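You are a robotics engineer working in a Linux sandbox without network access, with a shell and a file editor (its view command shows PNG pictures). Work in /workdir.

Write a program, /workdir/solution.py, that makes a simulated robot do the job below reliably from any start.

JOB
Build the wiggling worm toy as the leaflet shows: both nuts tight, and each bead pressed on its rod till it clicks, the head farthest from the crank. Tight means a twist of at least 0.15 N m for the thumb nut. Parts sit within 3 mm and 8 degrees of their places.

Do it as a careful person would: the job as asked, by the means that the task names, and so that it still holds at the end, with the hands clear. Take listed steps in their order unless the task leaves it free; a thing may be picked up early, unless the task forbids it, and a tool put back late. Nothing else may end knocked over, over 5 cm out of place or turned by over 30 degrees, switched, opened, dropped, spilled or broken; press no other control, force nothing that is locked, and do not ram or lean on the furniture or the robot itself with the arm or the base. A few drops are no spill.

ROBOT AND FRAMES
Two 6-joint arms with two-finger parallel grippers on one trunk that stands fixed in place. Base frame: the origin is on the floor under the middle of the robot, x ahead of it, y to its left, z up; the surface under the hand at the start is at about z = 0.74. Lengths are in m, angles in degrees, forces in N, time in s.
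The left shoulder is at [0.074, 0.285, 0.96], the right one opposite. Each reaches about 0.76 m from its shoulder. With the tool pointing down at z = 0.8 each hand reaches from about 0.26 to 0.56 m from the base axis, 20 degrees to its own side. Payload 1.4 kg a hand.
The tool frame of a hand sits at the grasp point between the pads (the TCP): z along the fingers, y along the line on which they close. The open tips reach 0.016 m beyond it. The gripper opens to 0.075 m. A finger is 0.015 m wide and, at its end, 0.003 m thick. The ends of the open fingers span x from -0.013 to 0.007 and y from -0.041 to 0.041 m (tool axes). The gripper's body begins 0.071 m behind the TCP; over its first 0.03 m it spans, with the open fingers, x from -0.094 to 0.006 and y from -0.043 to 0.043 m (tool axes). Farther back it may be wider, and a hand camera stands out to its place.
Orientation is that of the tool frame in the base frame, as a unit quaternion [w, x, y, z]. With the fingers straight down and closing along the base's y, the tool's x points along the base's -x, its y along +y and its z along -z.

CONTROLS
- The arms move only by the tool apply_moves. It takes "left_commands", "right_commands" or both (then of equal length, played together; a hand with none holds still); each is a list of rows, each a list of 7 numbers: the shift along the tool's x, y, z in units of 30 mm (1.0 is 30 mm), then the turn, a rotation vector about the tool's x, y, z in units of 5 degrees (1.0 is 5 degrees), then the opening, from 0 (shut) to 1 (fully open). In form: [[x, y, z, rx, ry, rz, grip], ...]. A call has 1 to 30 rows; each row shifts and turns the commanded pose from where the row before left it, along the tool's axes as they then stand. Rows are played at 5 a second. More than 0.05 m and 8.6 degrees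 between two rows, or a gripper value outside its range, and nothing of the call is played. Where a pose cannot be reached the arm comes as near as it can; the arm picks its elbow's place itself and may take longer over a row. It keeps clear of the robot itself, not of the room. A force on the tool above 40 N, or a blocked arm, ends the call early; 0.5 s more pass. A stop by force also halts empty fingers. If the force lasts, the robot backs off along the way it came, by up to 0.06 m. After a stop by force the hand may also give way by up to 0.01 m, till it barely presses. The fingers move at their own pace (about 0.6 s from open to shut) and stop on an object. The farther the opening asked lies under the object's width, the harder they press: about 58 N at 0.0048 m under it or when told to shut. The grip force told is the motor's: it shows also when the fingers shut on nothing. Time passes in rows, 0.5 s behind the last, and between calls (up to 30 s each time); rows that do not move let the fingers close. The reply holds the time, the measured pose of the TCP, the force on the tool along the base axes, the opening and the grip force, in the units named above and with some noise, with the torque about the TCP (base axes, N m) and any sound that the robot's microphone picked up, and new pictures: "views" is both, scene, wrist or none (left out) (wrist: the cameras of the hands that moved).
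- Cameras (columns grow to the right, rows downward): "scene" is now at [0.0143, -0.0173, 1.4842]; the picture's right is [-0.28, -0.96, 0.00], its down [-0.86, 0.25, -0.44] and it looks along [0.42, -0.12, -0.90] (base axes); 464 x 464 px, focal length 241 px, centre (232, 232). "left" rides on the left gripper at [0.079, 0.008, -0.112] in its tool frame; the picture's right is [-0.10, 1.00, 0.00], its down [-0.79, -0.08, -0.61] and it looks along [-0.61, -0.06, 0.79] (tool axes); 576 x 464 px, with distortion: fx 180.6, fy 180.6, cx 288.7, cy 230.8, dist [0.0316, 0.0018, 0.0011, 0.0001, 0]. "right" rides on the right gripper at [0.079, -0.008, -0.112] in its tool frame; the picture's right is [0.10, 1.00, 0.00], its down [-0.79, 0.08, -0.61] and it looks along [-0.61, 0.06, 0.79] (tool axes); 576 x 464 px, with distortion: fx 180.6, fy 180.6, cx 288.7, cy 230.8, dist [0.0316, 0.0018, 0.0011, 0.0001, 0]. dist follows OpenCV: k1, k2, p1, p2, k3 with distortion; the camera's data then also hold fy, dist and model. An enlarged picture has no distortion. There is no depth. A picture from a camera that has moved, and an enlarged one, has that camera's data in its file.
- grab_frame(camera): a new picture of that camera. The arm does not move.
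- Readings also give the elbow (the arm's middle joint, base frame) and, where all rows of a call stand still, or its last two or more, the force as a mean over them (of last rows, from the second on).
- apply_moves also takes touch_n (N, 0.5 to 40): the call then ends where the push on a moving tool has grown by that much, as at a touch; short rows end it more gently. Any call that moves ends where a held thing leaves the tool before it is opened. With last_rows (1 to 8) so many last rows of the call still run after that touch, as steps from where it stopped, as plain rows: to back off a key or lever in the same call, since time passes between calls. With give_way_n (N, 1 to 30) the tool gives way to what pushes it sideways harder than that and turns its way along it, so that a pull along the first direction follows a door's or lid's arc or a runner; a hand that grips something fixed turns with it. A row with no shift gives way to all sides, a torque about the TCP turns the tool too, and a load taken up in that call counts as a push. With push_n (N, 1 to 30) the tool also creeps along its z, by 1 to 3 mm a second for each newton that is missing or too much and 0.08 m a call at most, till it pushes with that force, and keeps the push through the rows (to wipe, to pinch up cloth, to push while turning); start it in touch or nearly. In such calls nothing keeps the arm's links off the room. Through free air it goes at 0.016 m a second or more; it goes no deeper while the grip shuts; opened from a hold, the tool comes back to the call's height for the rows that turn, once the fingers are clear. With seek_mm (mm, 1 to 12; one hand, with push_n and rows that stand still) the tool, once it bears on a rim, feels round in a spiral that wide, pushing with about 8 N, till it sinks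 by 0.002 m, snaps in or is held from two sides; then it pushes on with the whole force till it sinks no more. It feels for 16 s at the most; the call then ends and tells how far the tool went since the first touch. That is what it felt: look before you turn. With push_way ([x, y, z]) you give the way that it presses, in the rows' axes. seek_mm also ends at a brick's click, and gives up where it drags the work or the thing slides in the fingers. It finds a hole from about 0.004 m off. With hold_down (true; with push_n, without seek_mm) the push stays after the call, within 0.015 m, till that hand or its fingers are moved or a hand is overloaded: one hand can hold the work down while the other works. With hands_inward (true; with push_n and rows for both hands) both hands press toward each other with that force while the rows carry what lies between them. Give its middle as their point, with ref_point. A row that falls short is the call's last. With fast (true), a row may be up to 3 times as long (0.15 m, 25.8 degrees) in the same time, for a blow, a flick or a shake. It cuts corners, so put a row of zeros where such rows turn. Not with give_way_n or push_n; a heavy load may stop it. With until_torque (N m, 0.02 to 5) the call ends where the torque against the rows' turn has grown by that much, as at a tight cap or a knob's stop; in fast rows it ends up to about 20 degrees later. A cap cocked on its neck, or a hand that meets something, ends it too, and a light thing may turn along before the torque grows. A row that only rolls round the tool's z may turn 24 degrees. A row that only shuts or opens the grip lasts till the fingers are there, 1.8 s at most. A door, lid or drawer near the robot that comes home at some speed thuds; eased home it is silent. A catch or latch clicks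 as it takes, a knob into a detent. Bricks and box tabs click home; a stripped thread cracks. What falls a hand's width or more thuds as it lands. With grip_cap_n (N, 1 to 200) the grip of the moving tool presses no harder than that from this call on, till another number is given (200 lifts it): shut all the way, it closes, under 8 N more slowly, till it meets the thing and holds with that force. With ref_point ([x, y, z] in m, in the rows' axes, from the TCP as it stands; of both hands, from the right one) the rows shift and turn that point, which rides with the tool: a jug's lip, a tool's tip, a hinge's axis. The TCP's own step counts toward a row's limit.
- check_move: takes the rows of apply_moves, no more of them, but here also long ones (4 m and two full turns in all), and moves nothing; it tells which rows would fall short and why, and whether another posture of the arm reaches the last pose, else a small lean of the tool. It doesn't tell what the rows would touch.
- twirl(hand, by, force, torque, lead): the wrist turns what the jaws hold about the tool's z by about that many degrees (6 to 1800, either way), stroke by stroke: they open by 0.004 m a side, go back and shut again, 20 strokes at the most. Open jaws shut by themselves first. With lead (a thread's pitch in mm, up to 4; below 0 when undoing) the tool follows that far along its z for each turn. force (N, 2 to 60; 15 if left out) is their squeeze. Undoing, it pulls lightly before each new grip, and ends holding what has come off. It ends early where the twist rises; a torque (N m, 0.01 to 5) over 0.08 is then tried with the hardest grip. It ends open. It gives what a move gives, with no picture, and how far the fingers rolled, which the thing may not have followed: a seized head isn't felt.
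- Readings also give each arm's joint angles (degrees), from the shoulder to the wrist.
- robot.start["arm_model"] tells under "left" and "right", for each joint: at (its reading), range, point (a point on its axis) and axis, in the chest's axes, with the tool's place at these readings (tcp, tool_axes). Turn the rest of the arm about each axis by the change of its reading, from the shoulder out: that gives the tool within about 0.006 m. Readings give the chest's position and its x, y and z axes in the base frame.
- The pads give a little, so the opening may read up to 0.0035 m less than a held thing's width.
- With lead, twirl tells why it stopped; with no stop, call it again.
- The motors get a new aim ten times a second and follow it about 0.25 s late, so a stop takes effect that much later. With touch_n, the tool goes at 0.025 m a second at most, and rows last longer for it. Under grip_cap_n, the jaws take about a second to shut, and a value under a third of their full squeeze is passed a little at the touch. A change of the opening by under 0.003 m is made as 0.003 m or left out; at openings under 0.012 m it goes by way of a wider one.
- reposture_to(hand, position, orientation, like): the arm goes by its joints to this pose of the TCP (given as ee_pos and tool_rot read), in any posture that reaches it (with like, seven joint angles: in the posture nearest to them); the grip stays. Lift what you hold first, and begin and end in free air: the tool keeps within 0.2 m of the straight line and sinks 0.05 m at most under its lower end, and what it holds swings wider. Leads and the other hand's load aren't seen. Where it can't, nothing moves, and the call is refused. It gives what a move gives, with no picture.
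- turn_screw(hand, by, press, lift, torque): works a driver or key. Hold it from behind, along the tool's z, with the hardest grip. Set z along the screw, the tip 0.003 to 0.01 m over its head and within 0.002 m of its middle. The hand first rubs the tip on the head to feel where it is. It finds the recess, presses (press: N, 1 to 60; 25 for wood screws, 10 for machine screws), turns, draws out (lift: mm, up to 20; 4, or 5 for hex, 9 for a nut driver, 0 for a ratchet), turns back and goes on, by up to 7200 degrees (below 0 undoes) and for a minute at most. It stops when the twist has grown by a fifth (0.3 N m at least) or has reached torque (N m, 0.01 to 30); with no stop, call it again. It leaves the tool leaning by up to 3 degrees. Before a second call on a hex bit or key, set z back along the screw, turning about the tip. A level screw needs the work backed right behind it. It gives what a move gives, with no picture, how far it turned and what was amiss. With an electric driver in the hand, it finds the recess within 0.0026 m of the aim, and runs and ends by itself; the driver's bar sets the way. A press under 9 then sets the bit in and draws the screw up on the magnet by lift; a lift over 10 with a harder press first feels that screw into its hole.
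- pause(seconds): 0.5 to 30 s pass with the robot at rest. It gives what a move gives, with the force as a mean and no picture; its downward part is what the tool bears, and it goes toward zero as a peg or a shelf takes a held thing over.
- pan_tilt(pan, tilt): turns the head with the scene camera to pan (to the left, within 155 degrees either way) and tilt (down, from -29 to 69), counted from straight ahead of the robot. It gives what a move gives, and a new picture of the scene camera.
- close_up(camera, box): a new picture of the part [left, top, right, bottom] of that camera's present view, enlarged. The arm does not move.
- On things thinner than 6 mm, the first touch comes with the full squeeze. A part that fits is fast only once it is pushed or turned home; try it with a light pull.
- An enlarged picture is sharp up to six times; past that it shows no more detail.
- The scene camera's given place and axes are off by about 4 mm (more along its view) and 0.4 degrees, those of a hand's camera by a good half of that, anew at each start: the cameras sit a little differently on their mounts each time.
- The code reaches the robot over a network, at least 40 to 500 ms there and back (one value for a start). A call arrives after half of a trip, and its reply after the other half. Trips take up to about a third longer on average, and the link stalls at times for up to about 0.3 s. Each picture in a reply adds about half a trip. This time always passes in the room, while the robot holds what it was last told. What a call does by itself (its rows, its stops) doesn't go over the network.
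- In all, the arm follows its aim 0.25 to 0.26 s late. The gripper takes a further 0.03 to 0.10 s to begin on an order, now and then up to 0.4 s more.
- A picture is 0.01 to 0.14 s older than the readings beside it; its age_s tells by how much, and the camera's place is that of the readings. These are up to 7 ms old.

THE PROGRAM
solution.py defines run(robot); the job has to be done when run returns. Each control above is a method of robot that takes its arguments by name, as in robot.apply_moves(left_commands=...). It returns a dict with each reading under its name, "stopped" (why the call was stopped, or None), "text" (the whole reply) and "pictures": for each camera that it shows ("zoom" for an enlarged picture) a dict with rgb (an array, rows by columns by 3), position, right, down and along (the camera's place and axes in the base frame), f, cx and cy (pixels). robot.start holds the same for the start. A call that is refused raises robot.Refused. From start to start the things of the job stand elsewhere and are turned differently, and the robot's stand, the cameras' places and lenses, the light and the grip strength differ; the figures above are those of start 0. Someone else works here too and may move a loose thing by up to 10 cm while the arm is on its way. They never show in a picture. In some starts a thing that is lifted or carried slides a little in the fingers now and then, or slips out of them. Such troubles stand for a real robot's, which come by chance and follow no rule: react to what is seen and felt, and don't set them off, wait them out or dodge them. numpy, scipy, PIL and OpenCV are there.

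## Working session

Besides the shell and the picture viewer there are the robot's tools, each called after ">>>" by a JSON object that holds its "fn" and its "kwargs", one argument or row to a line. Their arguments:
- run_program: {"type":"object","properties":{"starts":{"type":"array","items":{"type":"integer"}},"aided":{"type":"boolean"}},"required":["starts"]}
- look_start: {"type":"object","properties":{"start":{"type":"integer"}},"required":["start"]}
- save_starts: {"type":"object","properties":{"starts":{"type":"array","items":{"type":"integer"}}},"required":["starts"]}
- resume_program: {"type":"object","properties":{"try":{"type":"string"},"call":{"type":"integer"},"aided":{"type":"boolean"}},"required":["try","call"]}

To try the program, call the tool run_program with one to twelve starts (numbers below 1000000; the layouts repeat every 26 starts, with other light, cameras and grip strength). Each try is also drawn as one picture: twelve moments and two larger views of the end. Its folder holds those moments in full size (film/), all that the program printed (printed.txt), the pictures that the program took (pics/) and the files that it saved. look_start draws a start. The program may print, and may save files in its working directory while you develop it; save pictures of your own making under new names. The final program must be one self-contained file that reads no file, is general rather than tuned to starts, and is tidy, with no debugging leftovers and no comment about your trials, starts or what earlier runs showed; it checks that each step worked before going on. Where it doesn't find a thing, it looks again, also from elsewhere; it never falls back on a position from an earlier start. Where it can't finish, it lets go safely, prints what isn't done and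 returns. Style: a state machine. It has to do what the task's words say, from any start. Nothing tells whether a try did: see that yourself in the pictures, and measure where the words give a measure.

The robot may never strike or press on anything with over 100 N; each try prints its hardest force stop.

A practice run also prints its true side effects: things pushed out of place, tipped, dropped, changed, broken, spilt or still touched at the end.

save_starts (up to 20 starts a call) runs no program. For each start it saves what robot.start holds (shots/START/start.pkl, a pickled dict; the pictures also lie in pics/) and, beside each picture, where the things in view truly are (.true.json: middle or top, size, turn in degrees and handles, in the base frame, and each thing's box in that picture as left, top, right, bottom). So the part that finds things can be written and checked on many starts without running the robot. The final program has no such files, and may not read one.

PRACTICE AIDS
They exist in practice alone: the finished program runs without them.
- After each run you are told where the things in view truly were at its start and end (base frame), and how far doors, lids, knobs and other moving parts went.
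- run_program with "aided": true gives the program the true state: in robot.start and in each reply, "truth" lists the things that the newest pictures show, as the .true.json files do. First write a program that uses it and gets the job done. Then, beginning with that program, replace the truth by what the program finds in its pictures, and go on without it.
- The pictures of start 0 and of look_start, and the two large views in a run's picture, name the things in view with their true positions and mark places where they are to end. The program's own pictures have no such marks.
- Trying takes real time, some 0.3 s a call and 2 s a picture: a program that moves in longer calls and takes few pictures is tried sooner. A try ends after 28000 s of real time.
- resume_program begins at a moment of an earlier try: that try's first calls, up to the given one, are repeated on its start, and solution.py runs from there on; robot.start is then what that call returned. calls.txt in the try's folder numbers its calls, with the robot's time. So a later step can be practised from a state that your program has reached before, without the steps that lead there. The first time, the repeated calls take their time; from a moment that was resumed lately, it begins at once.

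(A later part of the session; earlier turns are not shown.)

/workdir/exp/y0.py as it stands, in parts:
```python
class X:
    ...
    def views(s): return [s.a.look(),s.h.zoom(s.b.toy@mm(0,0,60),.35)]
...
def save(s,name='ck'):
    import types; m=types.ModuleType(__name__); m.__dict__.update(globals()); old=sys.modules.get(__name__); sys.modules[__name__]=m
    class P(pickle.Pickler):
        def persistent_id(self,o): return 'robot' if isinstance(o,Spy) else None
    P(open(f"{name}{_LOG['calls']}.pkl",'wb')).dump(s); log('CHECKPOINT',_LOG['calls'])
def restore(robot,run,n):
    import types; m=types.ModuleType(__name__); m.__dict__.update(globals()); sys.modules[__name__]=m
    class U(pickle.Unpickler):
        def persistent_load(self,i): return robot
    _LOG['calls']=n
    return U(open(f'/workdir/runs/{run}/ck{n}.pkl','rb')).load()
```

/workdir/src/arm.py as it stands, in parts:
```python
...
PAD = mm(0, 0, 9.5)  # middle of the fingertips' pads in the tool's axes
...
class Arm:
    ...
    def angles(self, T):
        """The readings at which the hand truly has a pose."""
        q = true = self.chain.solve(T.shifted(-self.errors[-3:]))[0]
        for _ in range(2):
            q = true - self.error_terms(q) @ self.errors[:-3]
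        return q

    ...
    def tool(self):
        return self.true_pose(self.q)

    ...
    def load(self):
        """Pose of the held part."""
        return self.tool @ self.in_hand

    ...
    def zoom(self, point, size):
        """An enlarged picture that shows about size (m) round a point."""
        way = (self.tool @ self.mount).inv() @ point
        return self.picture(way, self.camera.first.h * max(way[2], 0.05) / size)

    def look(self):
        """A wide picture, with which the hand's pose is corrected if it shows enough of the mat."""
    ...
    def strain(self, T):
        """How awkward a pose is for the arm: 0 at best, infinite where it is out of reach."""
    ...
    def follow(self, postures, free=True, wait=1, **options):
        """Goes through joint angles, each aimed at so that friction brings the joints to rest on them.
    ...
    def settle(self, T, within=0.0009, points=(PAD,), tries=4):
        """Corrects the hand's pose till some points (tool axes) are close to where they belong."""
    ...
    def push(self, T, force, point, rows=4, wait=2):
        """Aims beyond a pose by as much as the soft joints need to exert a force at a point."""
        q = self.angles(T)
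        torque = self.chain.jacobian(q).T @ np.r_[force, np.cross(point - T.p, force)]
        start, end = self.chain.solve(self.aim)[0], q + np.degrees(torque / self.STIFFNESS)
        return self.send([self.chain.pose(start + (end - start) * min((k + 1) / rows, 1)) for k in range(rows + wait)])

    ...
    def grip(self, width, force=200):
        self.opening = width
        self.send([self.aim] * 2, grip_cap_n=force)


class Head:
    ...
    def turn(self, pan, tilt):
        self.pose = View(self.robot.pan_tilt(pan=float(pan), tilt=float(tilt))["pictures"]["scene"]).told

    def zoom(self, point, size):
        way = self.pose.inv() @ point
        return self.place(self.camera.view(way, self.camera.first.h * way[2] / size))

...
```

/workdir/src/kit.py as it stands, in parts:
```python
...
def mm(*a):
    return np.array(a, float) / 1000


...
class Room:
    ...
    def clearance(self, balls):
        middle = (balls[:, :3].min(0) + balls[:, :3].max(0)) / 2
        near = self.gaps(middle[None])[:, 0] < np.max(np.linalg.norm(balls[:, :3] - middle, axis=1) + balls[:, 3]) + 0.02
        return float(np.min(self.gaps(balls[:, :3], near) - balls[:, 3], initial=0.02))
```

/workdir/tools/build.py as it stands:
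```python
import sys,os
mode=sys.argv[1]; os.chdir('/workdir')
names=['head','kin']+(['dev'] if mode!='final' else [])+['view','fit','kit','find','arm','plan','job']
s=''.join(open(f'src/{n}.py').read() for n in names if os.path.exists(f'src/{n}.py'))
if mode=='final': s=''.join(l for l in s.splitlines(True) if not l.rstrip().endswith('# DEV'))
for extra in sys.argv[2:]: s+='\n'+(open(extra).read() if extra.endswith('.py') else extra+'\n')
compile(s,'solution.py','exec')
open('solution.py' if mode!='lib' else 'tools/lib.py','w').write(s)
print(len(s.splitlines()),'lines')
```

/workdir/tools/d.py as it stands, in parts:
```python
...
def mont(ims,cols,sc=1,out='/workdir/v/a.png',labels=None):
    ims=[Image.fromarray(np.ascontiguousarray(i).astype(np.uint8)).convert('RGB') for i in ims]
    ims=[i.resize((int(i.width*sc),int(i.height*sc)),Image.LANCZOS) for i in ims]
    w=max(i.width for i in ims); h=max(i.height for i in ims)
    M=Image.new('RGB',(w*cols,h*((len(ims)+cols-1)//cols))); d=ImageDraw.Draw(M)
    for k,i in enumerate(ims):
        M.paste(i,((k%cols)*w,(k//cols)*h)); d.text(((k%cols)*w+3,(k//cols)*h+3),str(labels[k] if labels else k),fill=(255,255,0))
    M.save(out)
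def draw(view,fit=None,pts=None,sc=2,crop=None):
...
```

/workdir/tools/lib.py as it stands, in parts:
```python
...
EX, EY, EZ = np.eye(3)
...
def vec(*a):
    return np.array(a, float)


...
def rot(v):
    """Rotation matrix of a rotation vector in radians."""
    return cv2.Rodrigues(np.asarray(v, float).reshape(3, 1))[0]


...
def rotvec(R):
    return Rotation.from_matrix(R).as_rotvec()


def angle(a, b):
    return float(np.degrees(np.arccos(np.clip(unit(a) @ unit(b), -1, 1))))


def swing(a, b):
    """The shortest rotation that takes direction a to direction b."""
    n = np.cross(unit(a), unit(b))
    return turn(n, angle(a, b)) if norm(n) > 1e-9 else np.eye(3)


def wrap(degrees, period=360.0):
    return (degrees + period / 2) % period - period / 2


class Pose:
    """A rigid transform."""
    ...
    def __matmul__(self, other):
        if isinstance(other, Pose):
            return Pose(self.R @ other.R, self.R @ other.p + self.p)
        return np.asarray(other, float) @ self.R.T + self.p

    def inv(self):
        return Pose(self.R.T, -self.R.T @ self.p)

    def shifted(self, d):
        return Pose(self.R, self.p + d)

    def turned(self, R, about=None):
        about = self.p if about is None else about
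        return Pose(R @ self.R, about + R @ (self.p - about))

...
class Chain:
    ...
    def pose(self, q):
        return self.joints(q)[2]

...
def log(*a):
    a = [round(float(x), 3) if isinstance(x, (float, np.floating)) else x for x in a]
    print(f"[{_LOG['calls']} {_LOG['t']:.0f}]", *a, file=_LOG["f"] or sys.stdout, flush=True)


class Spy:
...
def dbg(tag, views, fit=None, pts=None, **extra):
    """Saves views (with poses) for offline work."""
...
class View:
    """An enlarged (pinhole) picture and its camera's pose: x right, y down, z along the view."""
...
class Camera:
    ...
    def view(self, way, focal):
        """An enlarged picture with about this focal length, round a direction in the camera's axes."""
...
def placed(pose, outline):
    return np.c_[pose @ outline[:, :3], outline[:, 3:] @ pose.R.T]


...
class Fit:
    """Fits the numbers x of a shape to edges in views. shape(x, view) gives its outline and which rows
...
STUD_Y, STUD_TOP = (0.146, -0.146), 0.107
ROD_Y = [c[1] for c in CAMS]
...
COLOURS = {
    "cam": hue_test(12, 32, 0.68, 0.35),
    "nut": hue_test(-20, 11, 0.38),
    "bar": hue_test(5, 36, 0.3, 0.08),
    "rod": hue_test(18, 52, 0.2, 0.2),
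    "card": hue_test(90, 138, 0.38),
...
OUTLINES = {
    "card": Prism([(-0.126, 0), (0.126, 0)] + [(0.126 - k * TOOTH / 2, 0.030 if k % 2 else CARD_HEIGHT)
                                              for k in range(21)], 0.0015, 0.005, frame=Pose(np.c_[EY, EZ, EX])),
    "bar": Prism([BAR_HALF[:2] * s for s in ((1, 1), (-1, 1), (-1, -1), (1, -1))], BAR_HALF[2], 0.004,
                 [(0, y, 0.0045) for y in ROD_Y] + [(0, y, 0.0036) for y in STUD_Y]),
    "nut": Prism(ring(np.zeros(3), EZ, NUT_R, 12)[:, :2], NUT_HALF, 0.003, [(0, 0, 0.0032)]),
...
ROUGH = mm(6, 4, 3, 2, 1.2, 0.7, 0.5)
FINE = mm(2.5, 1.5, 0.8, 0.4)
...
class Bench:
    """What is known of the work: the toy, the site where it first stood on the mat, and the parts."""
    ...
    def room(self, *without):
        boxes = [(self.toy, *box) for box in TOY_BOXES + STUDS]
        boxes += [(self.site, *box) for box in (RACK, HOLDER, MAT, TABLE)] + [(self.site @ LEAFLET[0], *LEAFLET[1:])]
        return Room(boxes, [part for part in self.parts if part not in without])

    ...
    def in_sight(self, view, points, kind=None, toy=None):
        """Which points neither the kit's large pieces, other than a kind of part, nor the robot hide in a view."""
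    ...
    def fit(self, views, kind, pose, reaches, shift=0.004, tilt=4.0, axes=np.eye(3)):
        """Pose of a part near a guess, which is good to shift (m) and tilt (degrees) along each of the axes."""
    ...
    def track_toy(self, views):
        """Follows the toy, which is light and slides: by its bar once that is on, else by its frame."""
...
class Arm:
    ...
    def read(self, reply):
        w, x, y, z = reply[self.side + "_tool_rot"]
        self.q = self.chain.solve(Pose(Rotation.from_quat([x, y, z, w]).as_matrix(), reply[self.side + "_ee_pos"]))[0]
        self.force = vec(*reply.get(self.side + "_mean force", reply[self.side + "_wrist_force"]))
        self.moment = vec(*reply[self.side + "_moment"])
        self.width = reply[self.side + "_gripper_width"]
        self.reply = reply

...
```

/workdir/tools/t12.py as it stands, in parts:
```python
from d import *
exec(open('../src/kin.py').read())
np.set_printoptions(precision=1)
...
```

View /workdir/v/a.png

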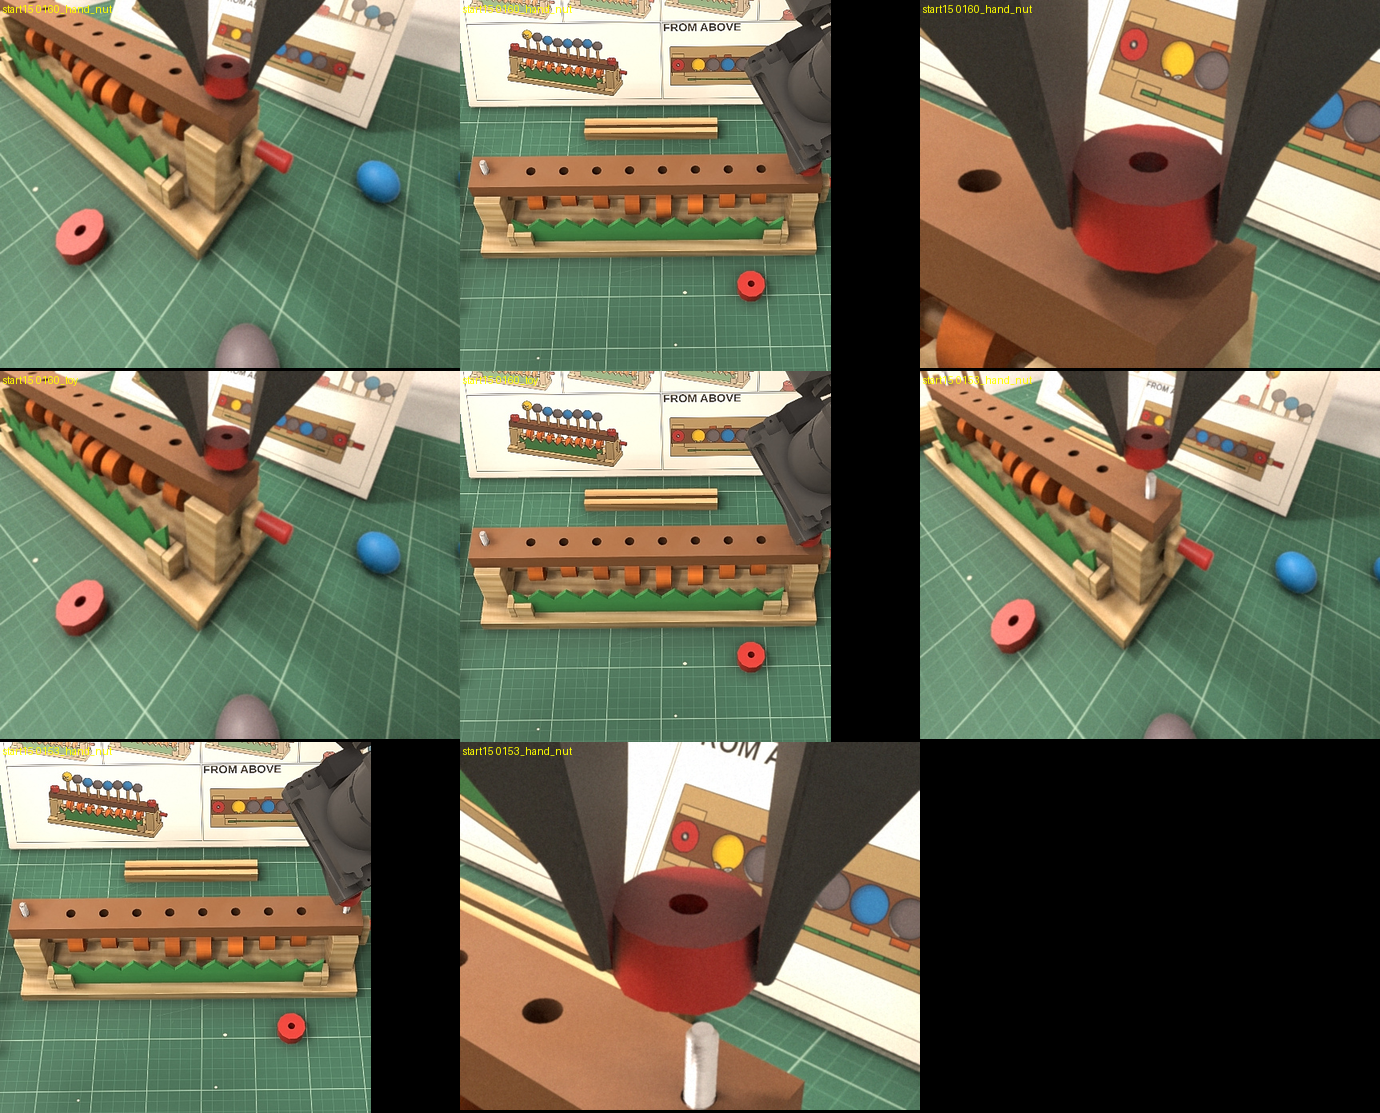

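```bash
cd /workdir && cat > exp/y2.py <<'EOF'
def run(robot):
    s=restore(Spy(robot),'013_start15',160); a,b=s.a,s.b; nut=a.held
    def see(tag):
        V=[a.look(),a.zoom(a.load.p,.06)]
        f=b.fit(V,'nut',a.load,FINE,.002,(3,3,10)); nut.pose=f.pose; b.track_toy(V[:1]); dbg('nut',V,f,pose=f.pose)
        P=b.toy.inv()@f.pose; stud=b.toy@mm(0,-146,100)
        tq=(a.moment+np.cross(a.tool.p-stud,a.force))[2]
        log(tag,'nut',P.p*1e3-(0,-146,98.5),'tilt',angle(P.R[:,2],EZ),'slip',np.degrees(f.x[3:]),f.share,'F',a.force,'Mz',tq,'lagyaw',np.degrees(rotvec(a.aim.R@a.chain.pose(a.q).R.T)))
        a.in_hand=a.tool.inv()@f.pose
    def arc(T,deg,step=8,**k):
        stud=b.toy@mm(0,-146,100); n=int(abs(deg)/step)+1
        a.follow([a.angles(T.turned(turn(EZ,deg*(i+1)/n),stud)) for i in range(n)],**k)
        return T.turned(turn(EZ,deg),stud)
    a.push(a.tool,-4*EZ,a.load.p); see('pushed')
    a.push(a.tool,-4*EZ,a.load.p); see('pushed')
    a.push(a.tool,-1*EZ,a.load.p); see('eased')
    T=arc(a.tool,-45,free=False); see('turn')
    for k in range(8):
        a.aim=a.chain.pose(a.q) if 0 else a.aim
        T=Pose(T.R,T.p); T=T.shifted((a.tool.p-T.p)*EZ)
        a.grip(.034); T=arc(T,90); a.settle(T); a.grip(0,15); a.grip(0,15); see('grip')
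        T=arc(a.tool,-90,free=False); see('turn')
    save(s)
EOF
python3 tools/build.py dev exp/y0.py exp/y2.py
```

```text
1364 lines
```

>>> {"fn": "resume_program", "kwargs": {
  "try": "013_start15",
  "call": 160,
  "aided": true
}}

```text
start 15: the program ran to its end; ended at 289 s after 90 calls; force stops 0; side effects: none; picture: runs/014_start15/film.png
truly, at the start (base frame, m): guide bar middle [0.265, 0.037, 0.758], turned -90.0 degrees; grass card middle [0.51, 0.037, 0.773], turned -90.0 degrees; push rod middle [0.32, 0.304, 0.791], turned -90.0 degrees; push rod middle [0.37, 0.304, 0.791], turned -90.0 degrees; push rod middle [0.42, 0.304, 0.791], turned -90.0 degrees; push rod middle [0.47, 0.304, 0.791], turned -90.0 degrees; push rod middle [0.32, 0.256, 0.791], turned -90.0 degrees; push rod middle [0.37, 0.256, 0.791], turned -90.0 degrees; push rod middle [0.42, 0.256, 0.791], turned -90.0 degrees; push rod middle [0.47, 0.256, 0.791], turned -90.0 degrees; thumb nut middle [0.321, -0.122, 0.755], turned -49.0 degrees; thumb nut middle [0.331, -0.06, 0.755], turned -43.0 degrees; head bead middle [0.407, -0.286, 0.762], turned 0.0 degrees; body bead middle [0.216, -0.072, 0.762], turned 99.0 degrees; body bead middle [0.527, -0.269, 0.762], turned -2.0 degrees; body bead middle [0.37, -0.237, 0.762], turned 35.0 degrees
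truly, at the end (base frame, m): guide bar middle [0.406, 0.035, 0.832], turned -91.0 degrees; grass card middle [0.374, 0.035, 0.784], turned -91.0 degrees; push rod middle [0.32, 0.304, 0.791], turned -90.0 degrees; push rod middle [0.37, 0.304, 0.791], turned -90.0 degrees; push rod middle [0.42, 0.304, 0.791], turned -90.0 degrees; push rod middle [0.47, 0.304, 0.791], turned -90.0 degrees; push rod middle [0.32, 0.256, 0.791], turned -90.0 degrees; push rod middle [0.37, 0.256, 0.791], turned -90.0 degrees; push rod middle [0.42, 0.256, 0.791], turned -90.0 degrees; thumb nut middle [0.403, -0.111, 0.852], turned 149.0 degrees; thumb nut middle [0.331, -0.06, 0.755], turned -43.0 degrees; head bead middle [0.407, -0.286, 0.762], turned 0.0 degrees; body bead middle [0.216, -0.072, 0.762], turned 99.0 degrees; body bead middle [0.527, -0.269, 0.762], turned -2.0 degrees; body bead middle [0.37, -0.237, 0.762], turned 35.0 degrees; body bead middle [0.342, -0.313, 0.753], turned 73.0 degrees
```

```bash
cd /workdir && ls runs | tail -2; tools/lg 014_start15
```

```text
013_start15
014_start15
[163 180] toy bar [-0.66 -0.8] -0.088 0.592 145
[163 180] pushed nut [-0.23 -0.1 6.07] tilt 0.401 slip [-0.11 -0.01 0.1] 0.914 F [0.61 0.59 3.45] Mz -0.021 lagyaw [-1.49 2.84 -0.1]
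[166 182] toy bar [-0.02 -0.01] 0.031 0.602 148
[166 182] pushed nut [-0.35 -0.06 6.09] tilt 0.342 slip [-0.14 -0.12 -0.68] 0.924 F [1.81 0.79 5.9] Mz -0.019 lagyaw [-1.68 2.95 -0.05]
[169 184] toy bar [0.01 0.07] 0.015 0.602 148
[169 184] eased nut [-0.29 -0.04 6.03] tilt 0.313 slip [0.01 -0.1 0.3] 0.933 F [0.63 -0.3 2.72] Mz 0.013 lagyaw [-0.45 0.79 -0.06]
[172 187] toy bar [-0.18 0.18] 0.208 0.555 66
[172 187] turn nut [-0.92 0.09 6.35] tilt 0.37 slip [0.19 0.12 0.27] 0.933 F [-1.9 -2.1 -1.2] Mz 0.073 lagyaw [-0.29 0.17 -0.08]
[180 196] toy bar [0.84 -0.24] -0.537 0.578 52
[180 196] grip nut [-0.24 -0.22 6.06] tilt 0.157 slip [-0.2 -0.13 -1.23] 0.898 F [-0.42 -0.49 -0.18] Mz 0.019 lagyaw [-0.18 -0.11 -0.12]
[183 200] toy bar [-0.96 0.21] 0.308 0.567 68
[183 200] turn nut [-0.85 0.02 5.94] tilt 0.242 slip [0.22 -0.38 0.39] 0.935 F [-1.8 -2.5 -0.3] Mz 0.039 lagyaw [-0.42 -0.24 -0.58]
[190 209] toy bar [0.54 -0.28] -0.492 0.558 53
[190 209] grip nut [-0.39 -0.05 5.8] tilt 0.076 slip [-0.55 -0.04 -0.31] 0.882 F [-1.29 -0.26 0.22] Mz 0.04 lagyaw [-0.29 0.37 -0.14]
[193 212] toy bar [-1.12 0.36] 0.419 0.525 63
[193 212] turn nut [-0.98 -0.01 5.61] tilt 0.2 slip [-0.02 0.14 0.89] 0.972 F [-4.1 -1.9 -2.3] Mz 0.073 lagyaw [-0.35 0.23 -0.74]
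[201 222] toy bar [0.71 -0.27] -0.584 0.535 54
[201 222] grip nut [-0.39 -0.13 5.55] tilt 0.167 slip [0.27 -0.05 -0.51] 0.866 F [-2.46 -0.87 -0.01] Mz 0.013 lagyaw [0.11 -0.05 -0.02]
[204 226] toy bar [-1.06 0.26] 0.375 0.562 68
[204 226] turn nut [-1.1 0.01 5.35] tilt 0.371 slip [0.03 -0.04 0.55] 0.911 F [-3.5 -4.2 0.7] Mz 0.117 lagyaw [-0.21 -0.24 -0.26]
[211 235] toy bar [0.52 -0.37] -0.48 0.545 55
[211 235] grip nut [-0.48 -0.23 5.36] tilt 0.068 slip [-0.41 0.01 -0.6] 0.887 F [-0.28 0. 0.08] Mz 0.021 lagyaw [-0.26 0.16 -0.03]
[214 239] toy bar [-0.78 0.41] 0.319 0.512 62
[214 239] turn nut [-1.19 -0.49 5.13] tilt 0.293 slip [0.15 -0.06 0.06] 0.974 F [-1.5 -1.2 -0.7] Mz 0.067 lagyaw [-0.21 -0.14 -0.42]
[220 246] toy bar [0.43 0.37] -0.125 0.519 54
[220 246] grip nut [-0.44 -0.01 6.57] tilt 2.495 slip [-1.56 2.16 -3.4] 0.239 F [0.33 0.11 0.54] Mz -0.012 lagyaw [-0.19 0.09 0.01]
[223 250] toy bar [-0.06 1.18] 0.083 0.375 45
[223 250] turn nut [-0.31 -2.67 7.36] tilt 4.968 slip [1.85 0.96 5.21] 0.205 F [-2.8 -1.5 -0.1] Mz 0.052 lagyaw [-0.23 -0.63 -0.48]
[229 259] toy bar [0.27 2.13] 0.113 0.529 37
[229 259] grip nut [-0.36 6.4 9.72] tilt 4.142 slip [2.41 -0.16 -3.64] 0.265 F [-1.43 0.4 -0.35] Mz 0.062 lagyaw [-1.38 0.18 -0.31]
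[232 263] toy bar [0.01 0.18] 0.12 0.404 44
[232 263] turn nut [9.63 -11.92 8.66] tilt 1.545 slip [-1.82 0.99 1.64] 0.222 F [-1. -0.6 0.2] Mz 0.013 lagyaw [-0.01 -0.16 -0.37]
[238 272] toy bar [0.42 7.84] -0.381 0.352 25
[238 272] grip nut [-3.66 -3.94 12.17] tilt 1.933 slip [-0.58 0.04 -3.61] 0.288 F [-0.96 -0.06 0.61] Mz -0.032 lagyaw [-0.67 0.43 -0.24]
[241 276] toy bar [0.14 1.71] -0.473 0.327 35
[241 276] turn nut [13.65 -14.99 10.86] tilt 4.013 slip [0.91 -2.34 5.81] 0.1 F [-2.3 -2. -0.2] Mz -0.054 lagyaw [-0.17 -0.16 -0.31]
[247 285] toy bar [0.95 -1.82] -0.675 0.325 26
[247 285] grip nut [-3.59 -1.62 10.51] tilt 5.25 slip [0.34 0.39 -0.31] 0.286 F [-0.92 -0.22 0.08] Mz -0.021 lagyaw [0.09 -0.1 -0.06]
[250 288] toy bar [0.16 10.01] -0.452 0.333 36
[250 288] turn nut [13.55 -17.56 10.62] tilt 4.586 slip [0.01 0.1 -1.86] 0.114 F [-1.2 -1. -0.2] Mz 0.014 lagyaw [0.02 -0.25 -0.37]
[250 288] CHECKPOINT 250
```

```bash
cd /workdir && tools/lg 014_start15 "toy bar" | sed -n 18,40p | cut -c1-150; python3 tools/show.py 014_start15 0211_nut 0214_nut 0220_nut 0223_nut c=4 s=.65
```

```text
[201 222] grip nut [-0.39 -0.13 5.55] tilt 0.167 slip [0.27 -0.05 -0.51] 0.866 F [-2.46 -0.87 -0.01] Mz 0.013 lagyaw [0.11 -0.05 -0.02]
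[203 226] look right [0.33 -0.18 0.31] [0.11 0.04 -0.11] [1549. 1. 0.07 662. 887.]
[204 226] turn nut [-1.1 0.01 5.35] tilt 0.371 slip [0.03 -0.04 0.55] 0.911 F [-3.5 -4.2 0.7] Mz 0.117 lagyaw [-0.21 -0.24 -0.26]
[210 235] look right [-0.28 1.31 1.11] [0.22 -0.07 0.03] [1241. 1. 0.07 696. 545.]
[211 235] grip nut [-0.48 -0.23 5.36] tilt 0.068 slip [-0.41 0.01 -0.6] 0.887 F [-0.28 0. 0.08] Mz 0.021 lagyaw [-0.26 0.16 -0.03]
[213 239] look right [0.21 -0.14 0.51] [0.12 0.04 -0.11] [1510. 1. 0.07 633. 877.]
[214 239] turn nut [-1.19 -0.49 5.13] tilt 0.293 slip [0.15 -0.06 0.06] 0.974 F [-1.5 -1.2 -0.7] Mz 0.067 lagyaw [-0.21 -0.14 -0.42]
[219 246] look right [-0.25 1.36 0.88] [0.2 -0.06 0.06] [1301. 1. 0.07 737. 564.]
[220 246] grip nut [-0.44 -0.01 6.57] tilt 2.495 slip [-1.56 2.16 -3.4] 0.239 F [0.33 0.11 0.54] Mz -0.012 lagyaw [-0.19 0.09 0.01]
[222 250] look right [-0.07 0.58 0.54] [0.09 0.02 0.01] [1444. 1. 0.07 579. 865.]
[223 250] turn nut [-0.31 -2.67 7.36] tilt 4.968 slip [1.85 0.96 5.21] 0.205 F [-2.8 -1.5 -0.1] Mz 0.052 lagyaw [-0.23 -0.63 -0.48]
[228 259] look right [-0.76 2.69 0.99] [0.35 -0.04 0.21] [2400. 1. 0.07 1439. 961.]
[229 259] grip nut [-0.36 6.4 9.72] tilt 4.142 slip [2.41 -0.16 -3.64] 0.265 F [-1.43 0.4 -0.35] Mz 0.062 lagyaw [-1.38 0.18 -0.31]
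[231 263] look right [0.32 -0.07 0.49] [0.08 0. -0.07] [1240. 1. 0.08 480. 760.]
[232 263] turn nut [9.63 -11.92 8.66] tilt 1.545 slip [-1.82 0.99 1.64] 0.222 F [-1. -0.6 0.2] Mz 0.013 lagyaw [-0.01 -0.16 -0.37]
[237 272] look right [-0.49 1.7 0.96] [0.2 -0.09 0.1] [2398. 1. 0.08 1416. 982.]
[238 272] grip nut [-3.66 -3.94 12.17] tilt 1.933 slip [-0.58 0.04 -3.61] 0.288 F [-0.96 -0.06 0.61] Mz -0.032 lagyaw [-0.67 0.43 -0.24]
[240 276] look right [0.54 -0.16 0.07] [0.06 -0. -0.06] [1201. 1. 0.08 504. 697.]
[241 276] turn nut [13.65 -14.99 10.86] tilt 4.013 slip [0.91 -2.34 5.81] 0.1 F [-2.3 -2. -0.2] Mz -0.054 lagyaw [-0.17 -0.16 -0.31]
[246 285] look right [-0.57 1.46 0.72] [0.17 -0.04 0.13] [2368. 1. 0.08 1414. 954.]
[247 285] grip nut [-3.59 -1.62 10.51] tilt 5.25 slip [0.34 0.39 -0.31] 0.286 F [-0.92 -0.22 0.08] Mz -0.021 lagyaw [0.09 -0.1 -0.06]
[249 288] look right [0.1 0.05 0.11] [0.04 0.03 -0.05] [1192. 1. 0.08 511. 681.]
[250 288] turn nut [13.55 -17.56 10.62] tilt 4.586 slip [0.01 0.1 -1.86] 0.114 F [-1.2 -1. -0.2] Mz 0.014 lagyaw [0.02 -0.25 -0.37]
8
```

View /workdir/v/a.png

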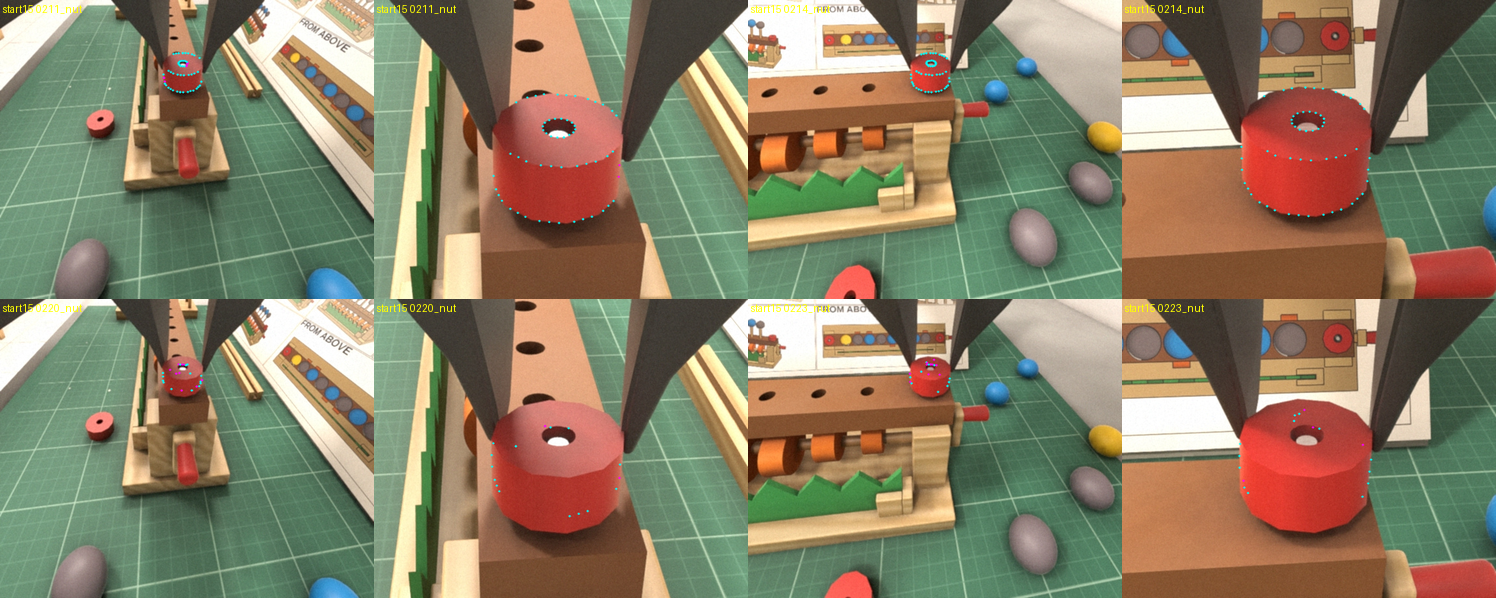

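```bash
cd /workdir
cat > exp/y2.py <<'EOF'
def see(s,tag,nut):
    a,b=s.a,s.b
    V=s.views(); b.track_toy(V); V=[V[0],a.zoom(nut.pose.p,.06)]
    f=max((b.fit(V,'nut',nut.pose@Pose(turn(EZ,y)),FINE,.002,(1,1,10)) for y in (0,15)),key=lambda f:f.share); nut.pose=f.pose; dbg('nut',V,f,pose=f.pose)
    P=b.toy.inv()@f.pose; stud=b.toy@mm(0,-146,100)
    tq=(a.moment+np.cross(a.tool.p-stud,a.force))[2]; S=b.site.inv()@b.toy
    log(tag,'nut',P.p*1e3-(0,-146,98.5),'yaw',wrap(np.degrees(rotvec(P.R)[2]),30),f.share,'F',a.force,'Mz',tq,'toy',S.p[:2]*1e3,np.degrees(rotvec(S.R)[2]),'w',a.width*1e3,a.reply[a.side+'_gripper_force'])
    return P.p[2]-.0985
def run(robot):
    s=restore(Spy(robot),'013_start15',160); a,b=s.a,s.b; nut=a.held
    a.push(a.tool,-3*EZ,a.load.p); nut.pose=a.load; nut.place=1; see(s,'pushed',nut)
    R0=a.tool.R; R0=swing(R0[:,1],R0[:,1]*(1,1,0))@R0; home=b.toy@mm(0,-146,0)
    def at(deg,c): R=turn(EZ,deg)@R0; return Pose(R,vec(c[0],c[1],nut.pose.p[2]+.003)-R@PAD)
    def arc(d0,d1,c0,c1,**k):
        n=int(abs(d1-d0)/8)+1
        return a.follow([a.angles(at(d0+(d1-d0)*(i+1)/n,c0+(c1-c0)*(i+1)/n)) for i in range(n)],**k)
    log([(d,round(a.strain(at(d,home)),1),round(a.clearance(b.room(nut),at(d,home),.036)*1e3,1)) for d in range(-150,151,30)])
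    arc(0,-60,home,home,free=False); last=see(s,'turn',nut)
    for k in range(22):
        a.grip(.036); c=nut.pose.p.copy(); arc(-60,60,home,c); a.grip(0,6)
        arc(60,-60,c,home,free=False,until_torque=.15); h=see(s,'turn',nut)
        if a.reply['stopped'] or (h<1 and h>last-.15): break
        if h<.9: save(s)
        last=h
    save(s)
EOF
python3 tools/build.py dev exp/y0.py exp/y2.py
```

```text
1366 lines
```

>>> {"fn": "resume_program", "kwargs": {
  "try": "013_start15",
  "call": 160
}}

```text
start 15: the program ran to its end; ended at 196 s after 15 calls; force stops 0; side effects: wig nut0 is still touched; picture: runs/015_start15/film.png
truly, at the start (base frame, m): guide bar middle [0.265, 0.037, 0.758], turned -90.0 degrees; grass card middle [0.51, 0.037, 0.773], turned -90.0 degrees; push rod middle [0.32, 0.304, 0.791], turned -90.0 degrees; push rod middle [0.37, 0.304, 0.791], turned -90.0 degrees; push rod middle [0.42, 0.304, 0.791], turned -90.0 degrees; push rod middle [0.47, 0.304, 0.791], turned -90.0 degrees; push rod middle [0.32, 0.256, 0.791], turned -90.0 degrees; push rod middle [0.37, 0.256, 0.791], turned -90.0 degrees; push rod middle [0.42, 0.256, 0.791], turned -90.0 degrees; push rod middle [0.47, 0.256, 0.791], turned -90.0 degrees; thumb nut middle [0.321, -0.122, 0.755], turned -49.0 degrees; thumb nut middle [0.331, -0.06, 0.755], turned -43.0 degrees; head bead middle [0.407, -0.286, 0.762], turned 0.0 degrees; body bead middle [0.216, -0.072, 0.762], turned 99.0 degrees; body bead middle [0.527, -0.269, 0.762], turned -2.0 degrees; body bead middle [0.37, -0.237, 0.762], turned 35.0 degrees
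truly, at the end (base frame, m): guide bar middle [0.409, 0.036, 0.832], turned -90.0 degrees; grass card middle [0.377, 0.036, 0.784], turned -90.0 degrees; push rod middle [0.32, 0.304, 0.791], turned -90.0 degrees; push rod middle [0.37, 0.304, 0.791], turned -90.0 degrees; push rod middle [0.42, 0.304, 0.791], turned -90.0 degrees; push rod middle [0.47, 0.304, 0.791], turned -90.0 degrees; push rod middle [0.32, 0.256, 0.791], turned -90.0 degrees; push rod middle [0.37, 0.256, 0.791], turned -90.0 degrees; push rod middle [0.42, 0.256, 0.791], turned -90.0 degrees; push rod middle [0.47, 0.256, 0.791], turned -90.0 degrees; thumb nut middle [0.409, -0.11, 0.853], turned 106.0 degrees; thumb nut middle [0.331, -0.06, 0.755], turned -43.0 degrees; head bead middle [0.407, -0.286, 0.762], turned 0.0 degrees; body bead middle [0.216, -0.072, 0.762], turned 99.0 degrees; body bead middle [0.527, -0.269, 0.762], turned -2.0 degrees; body bead middle [0.37, -0.237, 0.762], turned 35.0 degrees
```

```bash
cd /workdir; tools/lg 015_start15 " look | toy bar" 330
```

```text
[164 180] pushed nut [-0.26 -0.37 6.03] yaw -14.998 0.914 F [0.37 0.91 2.94] Mz -0.043 toy [-0.63 -0.81] 0.216 w 24.3 50.6
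[164 180] [(-150, inf, 7.4), (-120, inf, 8.6), (-90, 0.8, 7.4), (-60, 0.4, 7.1), (-30, 0.2, 7.2), (0, 0.1, 7.3), (30, 0.2, 7.5), (60, 0.4, 8.6), (90, 0.8, 7.5), (120, inf, 7.1), (150, inf, 7.1)]
[168 183] turn nut [-0.59 -0.63 6.05] yaw -14.843 0.893 F [-1.7 -0.3 -0.1] Mz 0.034 toy [-0.65 -0.75] 0.214 w 24.3 50.6
[175 196] turn nut [-0.61 0.05 5.81] yaw -14.784 0.943 F [-1.6 -2.8 -0.1] Mz 0.025 toy [-1.13 -0.85] 0.024 w 24.8 7.5
[175 196] CHECKPOINT 175
```

```bash
cd /workdir && sed -i 's/return P.p\[2\]-.0985/return P.p[2]*1e3-98.5/' exp/y2.py && python3 tools/build.py dev exp/y0.py exp/y2.py
```

```text
1366 lines
```

>>> {"fn": "resume_program", "kwargs": {
  "try": "013_start15",
  "call": 160
}}

```text
start 15: the program ran to its end; ended at 416 s after 134 calls; force stops 0; side effects: wig nut0 is still touched; picture: runs/016_start15/film.png
truly, at the start (base frame, m): guide bar middle [0.265, 0.037, 0.758], turned -90.0 degrees; grass card middle [0.51, 0.037, 0.773], turned -90.0 degrees; push rod middle [0.32, 0.304, 0.791], turned -90.0 degrees; push rod middle [0.37, 0.304, 0.791], turned -90.0 degrees; push rod middle [0.42, 0.304, 0.791], turned -90.0 degrees; push rod middle [0.47, 0.304, 0.791], turned -90.0 degrees; push rod middle [0.32, 0.256, 0.791], turned -90.0 degrees; push rod middle [0.37, 0.256, 0.791], turned -90.0 degrees; push rod middle [0.42, 0.256, 0.791], turned -90.0 degrees; push rod middle [0.47, 0.256, 0.791], turned -90.0 degrees; thumb nut middle [0.321, -0.122, 0.755], turned -49.0 degrees; thumb nut middle [0.331, -0.06, 0.755], turned -43.0 degrees; head bead middle [0.407, -0.286, 0.762], turned 0.0 degrees; body bead middle [0.216, -0.072, 0.762], turned 99.0 degrees; body bead middle [0.527, -0.269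, 0.762], turned -2.0 degrees; body bead middle [0.37, -0.237, 0.762], turned 35.0 degrees
truly, at the end (base frame, m): guide bar middle [0.407, 0.032, 0.832], turned -91.0 degrees; grass card middle [0.375, 0.033, 0.784], turned -91.0 degrees; push rod middle [0.32, 0.304, 0.791], turned -90.0 degrees; push rod middle [0.37, 0.304, 0.791], turned -90.0 degrees; push rod middle [0.42, 0.304, 0.791], turned -90.0 degrees; push rod middle [0.47, 0.304, 0.791], turned -90.0 degrees; push rod middle [0.32, 0.256, 0.791], turned -90.0 degrees; push rod middle [0.37, 0.256, 0.791], turned -90.0 degrees; push rod middle [0.42, 0.256, 0.791], turned -90.0 degrees; push rod middle [0.47, 0.256, 0.791], turned -90.0 degrees; thumb nut middle [0.405, -0.113, 0.847], turned -75.0 degrees; thumb nut middle [0.331, -0.06, 0.755], turned -43.0 degrees; head bead middle [0.407, -0.286, 0.762], turned 0.0 degrees; body bead middle [0.216, -0.072, 0.762], turned 99.0 degrees; body bead middle [0.527, -0.269, 0.762], turned -2.0 degrees; body bead middle [0.37, -0.237, 0.762], turned 35.0 degrees
```

```bash
cd /workdir; tools/lg 016_start15 " look | toy bar" 330
```

```text
[164 180] pushed nut [-0.28 -0.3 6.06] yaw 14.985 0.924 F [-0.65 0.11 3.09] Mz 0.008 toy [-0.78 -1.03] 0.154 w 24.3 50.6
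[164 180] [(-150, inf, 7.5), (-120, inf, 8.6), (-90, 0.8, 7.5), (-60, 0.4, 7.1), (-30, 0.2, 7.2), (0, 0.1, 7.3), (30, 0.2, 7.6), (60, 0.4, 8.6), (90, 0.8, 7.5), (120, inf, 7.1), (150, inf, 7.2)]
[168 183] turn nut [-0.87 0.09 6.26] yaw -14.975 0.99 F [-2.7 -1. 0.] Mz 0.03 toy [-0.78 -1.] 0.147 w 24.3 50.6
[175 196] turn nut [-0.63 0.21 5.83] yaw -14.147 0.953 F [-0.2 -0.6 0.4] Mz 0.081 toy [-1.36 -1.09] -0.058 w 24.8 7.8
[182 208] turn nut [-0.63 0.08 5.34] yaw -13.828 0.972 F [2.2 0.6 1.1] Mz 0.06 toy [-1.82 -1.2] -0.229 w 24.8 9.5
[189 221] turn nut [-0.49 1.08 5.04] yaw -13.756 0.972 F [-0.9 -0.9 -0.7] Mz 0.021 toy [-2.31 -2.25] -0.32 w 24.8 5.6
[196 234] turn nut [-0.56 1.05 4.68] yaw -13.329 0.991 F [-2.4 -0.9 -0.4] Mz 0.064 toy [-3.08 -2.42] -0.645 w 24.8 9.2
[203 247] turn nut [-0.76 0.55 4.48] yaw -12.961 0.981 F [-1.8 -1.3 0.3] Mz 0.072 toy [-3.4 -1.93] -0.744 w 24.8 5.7
[210 260] turn nut [-0.72 0.97 4.15] yaw -12.66 0.945 F [-1.6 -1.3 -0.3] Mz 0.04 toy [-3.74 -2.5] -0.847 w 24.8 9.5
[217 273] turn nut [-0.83 0.05 3.84] yaw -12.839 0.907 F [-2. -2. -1.5] Mz 0.041 toy [-3.99 -1.58] -0.943 w 24.8 6.4
[224 286] turn nut [-0.74 1. 3.32] yaw -13.036 0.918 F [-2.9 -2.8 0.1] Mz 0.014 toy [-4.64 -2.71] -1.159 w 24.8 9.2
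[231 299] turn nut [-0.73 -0.19 2.85] yaw -12.561 0.925 F [0.2 -0.4 1.2] Mz 0.03 toy [-4.79 -1.78] -1.233 w 24.8 10.3
[238 312] turn nut [-0.51 0.35 2.29] yaw -11.859 0.925 F [-2.3 -1.9 0.2] Mz 0.106 toy [-5.36 -2.94] -1.423 w 24.8 6.0
[245 324] turn nut [0.68 -2.15 1.04] yaw -11.961 0.925 F [-1.8 -3.2 -1.3] Mz 0.084 toy [-5.43 -2.49] -1.477 w 24.8 9.5
[252 338] turn nut [0.7 -19.88 1.24] yaw 5.304 0.115 F [-7.1 -4.7 1.5] Mz 0.096 toy [-4.74 -2.66] -1.352 w 24.8 10.3
[259 351] turn nut [1.25 -20.59 1.55] yaw 11.106 0.171 F [-3.7 -1.8 0.8] Mz 0.115 toy [-4.74 -2.66] -1.352 w 25.1 5.6
[266 364] turn nut [1.59 -20.56 1.71] yaw 4.887 0.17 F [-2.7 -0.8 1.1] Mz 0.041 toy [-4.74 -2.66] -1.352 w 25.1 5.1
[273 376] turn nut [1.84 -21.01 1.73] yaw 6.405 0.13 F [-3.6 -1.4 0.5] Mz 0.118 toy [-4.74 -2.66] -1.352 w 24.8 8.6
[280 390] turn nut [2.5 -21.74 0.61] yaw 6.805 0.174 F [-3. -2.1 2.7] Mz 0.096 toy [-4.74 -2.66] -1.352 w 24.8 9.4
[280 390] CHECKPOINT 280
[287 403] turn nut [2.01 -22.62 0.11] yaw 2.766 0.17 F [-2.7 -1.3 1.1] Mz 0.107 toy [-4.74 -2.66] -1.352 w 25.1 5.6
[287 403] CHECKPOINT 287
[291 415] TEXT stopped in row 10 (right hand): the torque grew by the amount asked; the commanded pose is now the measured one
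[291 415] STOPPED stopped in row 10 (right hand): the torque grew by the amount asked; the commanded pose is now the measured one
[294 415] turn nut [2.45 -21.4 0.99] yaw -10.39 0.167 F [0.2 0. 1.2] Mz -0.05 toy [-4.74 -2.66] -1.352 w 25.4 5.4
[294 415] CHECKPOINT 294
```

```bash
cd /workdir && tools/lg 016_start15 "turn nut" 130 | sed -n 12,36p; python3 tools/show.py 016_start15 0230_toy 0244_toy 0245_nut 0252_nut c=4 s=.65
```

```text
[188 221] toy bar [-0.48 -1.06] -0.091 0.663 242
[194 234] look right [0.3 -0.11 0.24] [0.07 0.01 -0.08] [1513. 1. 0.06 636. 877.]
[195 234] toy bar [-0.77 -0.18] -0.325 0.66 243
[201 247] look right [0.27 0.07 0.36] [0.07 -0.03 -0.08] [1458. 1. 0.06 646. 812.]
[202 247] toy bar [-0.32 0.49] -0.099 0.726 265
[208 260] look right [0.13 -0.08 0.4] [0.05 0. -0.07] [1467. 1. 0.06 637. 830.]
[209 260] toy bar [-0.34 -0.57] -0.104 0.66 243
[215 273] look right [0.26 -0.06 0.13] [0.05 -0.01 -0.11] [1511. 1. 0.05 630. 881.]
[216 273] toy bar [-0.27 0.91] -0.095 0.649 237
[222 286] look right [0.13 -0.1 0.37] [0.04 -0.01 -0.06] [1556. 1. 0.06 660. 896.]
[223 286] toy bar [-0.62 -1.14] -0.217 0.651 239
[229 299] look right [0.15 0.19 0.13] [0.07 -0.02 -0.08] [1497. 1. 0.06 648. 849.]
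[230 299] toy bar [-0.17 0.93] -0.074 0.658 240
[236 312] look right [0.34 -0.01 0.51] [0.06 -0.02 -0.03] [1534. 1. 0.06 665. 869.]
[237 312] toy bar [-0.54 -1.17] -0.19 0.654 240
[243 324] look right [0. 0.19 0.49] [0.06 -0.01 -0.07] [1552. 1. 0.06 663. 889.]
[244 324] toy bar [-0.09 0.45] -0.054 0.636 232
[250 338] look right [0.45 -0.04 0.2] [0.08 -0.02 -0.06] [1545. 1. 0.07 648. 897.]
[251 338] toy bar [0.7 -0.16] 0.125 0.478 177
[257 351] look right [-0.71 1.38 0.21] [0.1 0.05 0.15] [1626. 1. 0.06 636. 990.]
[258 351] toy bar [6.82 0.8] 1.604 0.352 117
[264 364] look right [-0.12 0.69 0.3] [0.06 -0.03 0.03] [1634. 1. 0.06 648. 986.]
[265 364] toy bar [5.92 -2.83] 1.293 0.366 121
[271 376] look right [0.11 0.08 0.41] [0.05 -0.01 -0.05] [1627. 1. 0.06 645. 982.]
[272 376] toy bar [5.7 0.48] 1.213 0.349 117
8
```

View /workdir/v/a.png

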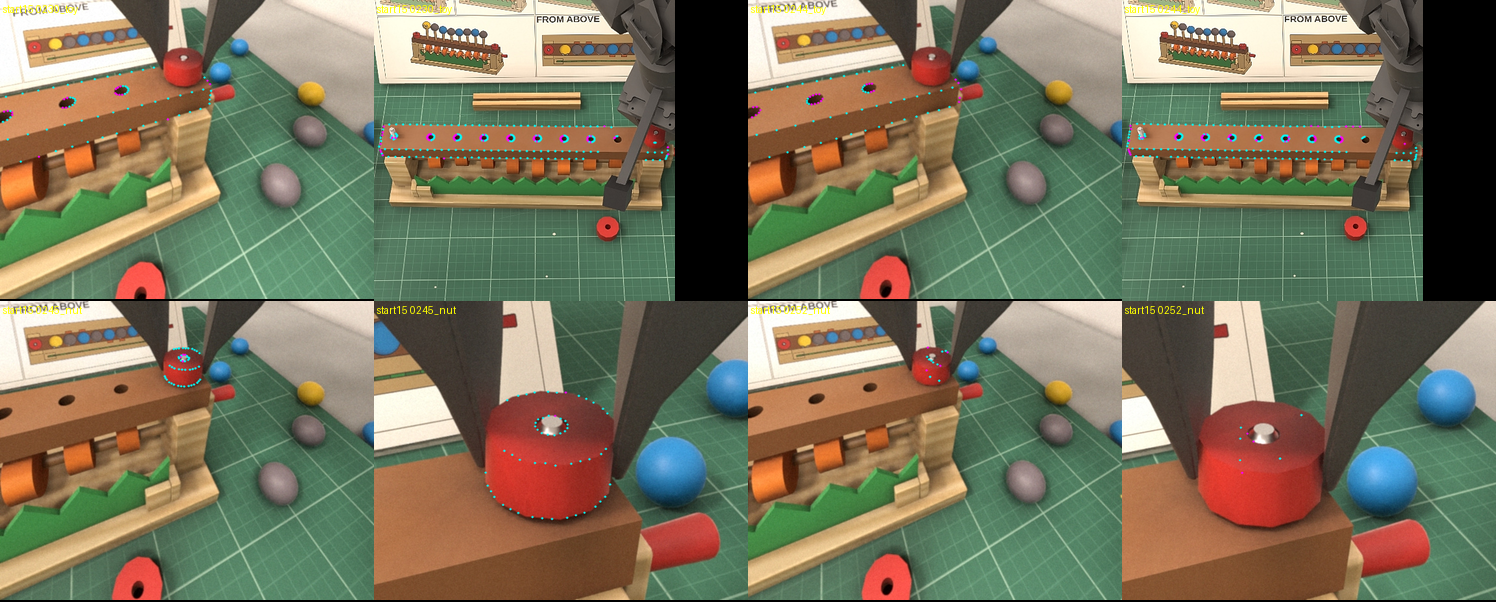

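```bash
cd /workdir && python3 - <<'EOF'
import re
s=open('src/kin.py').read()
s=s.replace("""            return Pose(self.R @ other.R, self.R @ other.p + self.p)
""","""            R = self.R @ other.R
            return Pose(1.5 * R - 0.5 * R @ R.T @ R, self.R @ other.p + self.p)
""")
open('src/kin.py','w').write(s)
EOF
python3 tools/build.py lib
cat > tools/v.py <<'EOF'
import sys,glob,pickle
sys.path.insert(0,'/workdir/tools')
from lib import *
from d import mont,draw
def views(run,pat):
    f=sorted(glob.glob(f'/workdir/runs/{run}/dbg/*{pat}*.pkl'))[0]
    V,extra=pickle.load(open(f,'rb')); out=[]
    for v in V:
        im=cv2.imdecode(v['jpg'],1)[...,::-1].copy()
        w=View(dict(rgb=im,f=v['f'],cx=v['c'][0]+.5,cy=v['c'][1]+.5,right=v['R'][:,0],down=v['R'][:,1],along=v['R'][:,2],position=v['p']))
        w.blocked=np.unpackbits(v['blocked'])[:w.h*w.w].reshape(w.h,w.w).astype(np.float32); out.append(w)
    return out,{k:Pose(*v) if isinstance(v,tuple) else v for k,v in extra.items()}
EOF
cat > /tmp/t.py <<'EOF'
from v import *
for pat in ('0230_toy','0244_toy','0251_toy'):
    V,e=views('016_start15',pat); print('scale',np.linalg.svd(e['pose'].R)[1]*1000)
ims=[]
for run,pat in (('013_start15','0136_toy'),('013_start15','0152_toy'),('016_start15','0163_toy'),('016_start15','0181_toy'),('016_start15','0195_toy')):
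    V,e=views(run,pat); b=Bench(e['toy']); P=e['pose']
    ff=b.fit(V,'frame',e['toy'],ROUGH,mm(4,4,0),(0,0,1.5)); 
    def shape(x,view):
        now=Pose(rot(x[3:6])@P.R,P.p+x[:3])
        rows,seen=OUTLINES['bar'](now.inv()@view.pose.p); rows=rows.copy(); o=OUTLINES['bar']; hole=o.side<0
        rows[~hole,0]*=1+x[6]/.016; rows[~hole,1]*=1+x[7]/.16; rows[:,2]*=1+x[8]/.009
        ys=np.repeat(ROD_Y+list(STUD_Y),32); r=np.repeat([x[9]/.0045]*8+[x[10]/.0036]*2,32)
        rows[hole,0]*=1+r; rows[hole,1]=ys+(rows[hole,1]-ys)*(1+r)
        return placed(now,rows),seen
    for col in (COLOURS['bar'],None):
        f=Fit(V,shape,np.zeros(11),[.003]*3+[.02]*3+[.003]*5,np.r_[ROUGH[2:],FINE[1:]],col,lambda x,v,p:b.in_sight(v,p,'bar'))
        print(pat,round(ff.share,2),(ff.pose.inv()@(P.p+f.x[:3]))*1e3,f.x[:3]*1e3,np.degrees(rotvec(ff.pose.R.T@rot(f.x[3:6])@P.R)),f.x[6:]*1e3,round(f.share,2),f.count)
    if len(ims)<4: ims+=[draw(v,f,sc=1.5) for v in V]
mont(ims,2,1)
EOF
cd tools && PYTHONPATH=. python3 /tmp/t.py
```

```text
1263 linesTraceback (most recent call last):
  File "/tmp/t.py", line 1, in <module>
    from v import *
  File "/workdir/tools/v.py", line 3, in <module>
    from lib import *
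  File "/workdir/tools/lib.py", line 4, in <module>
    import cv2
ModuleNotFoundError: No module named 'cv2'
```

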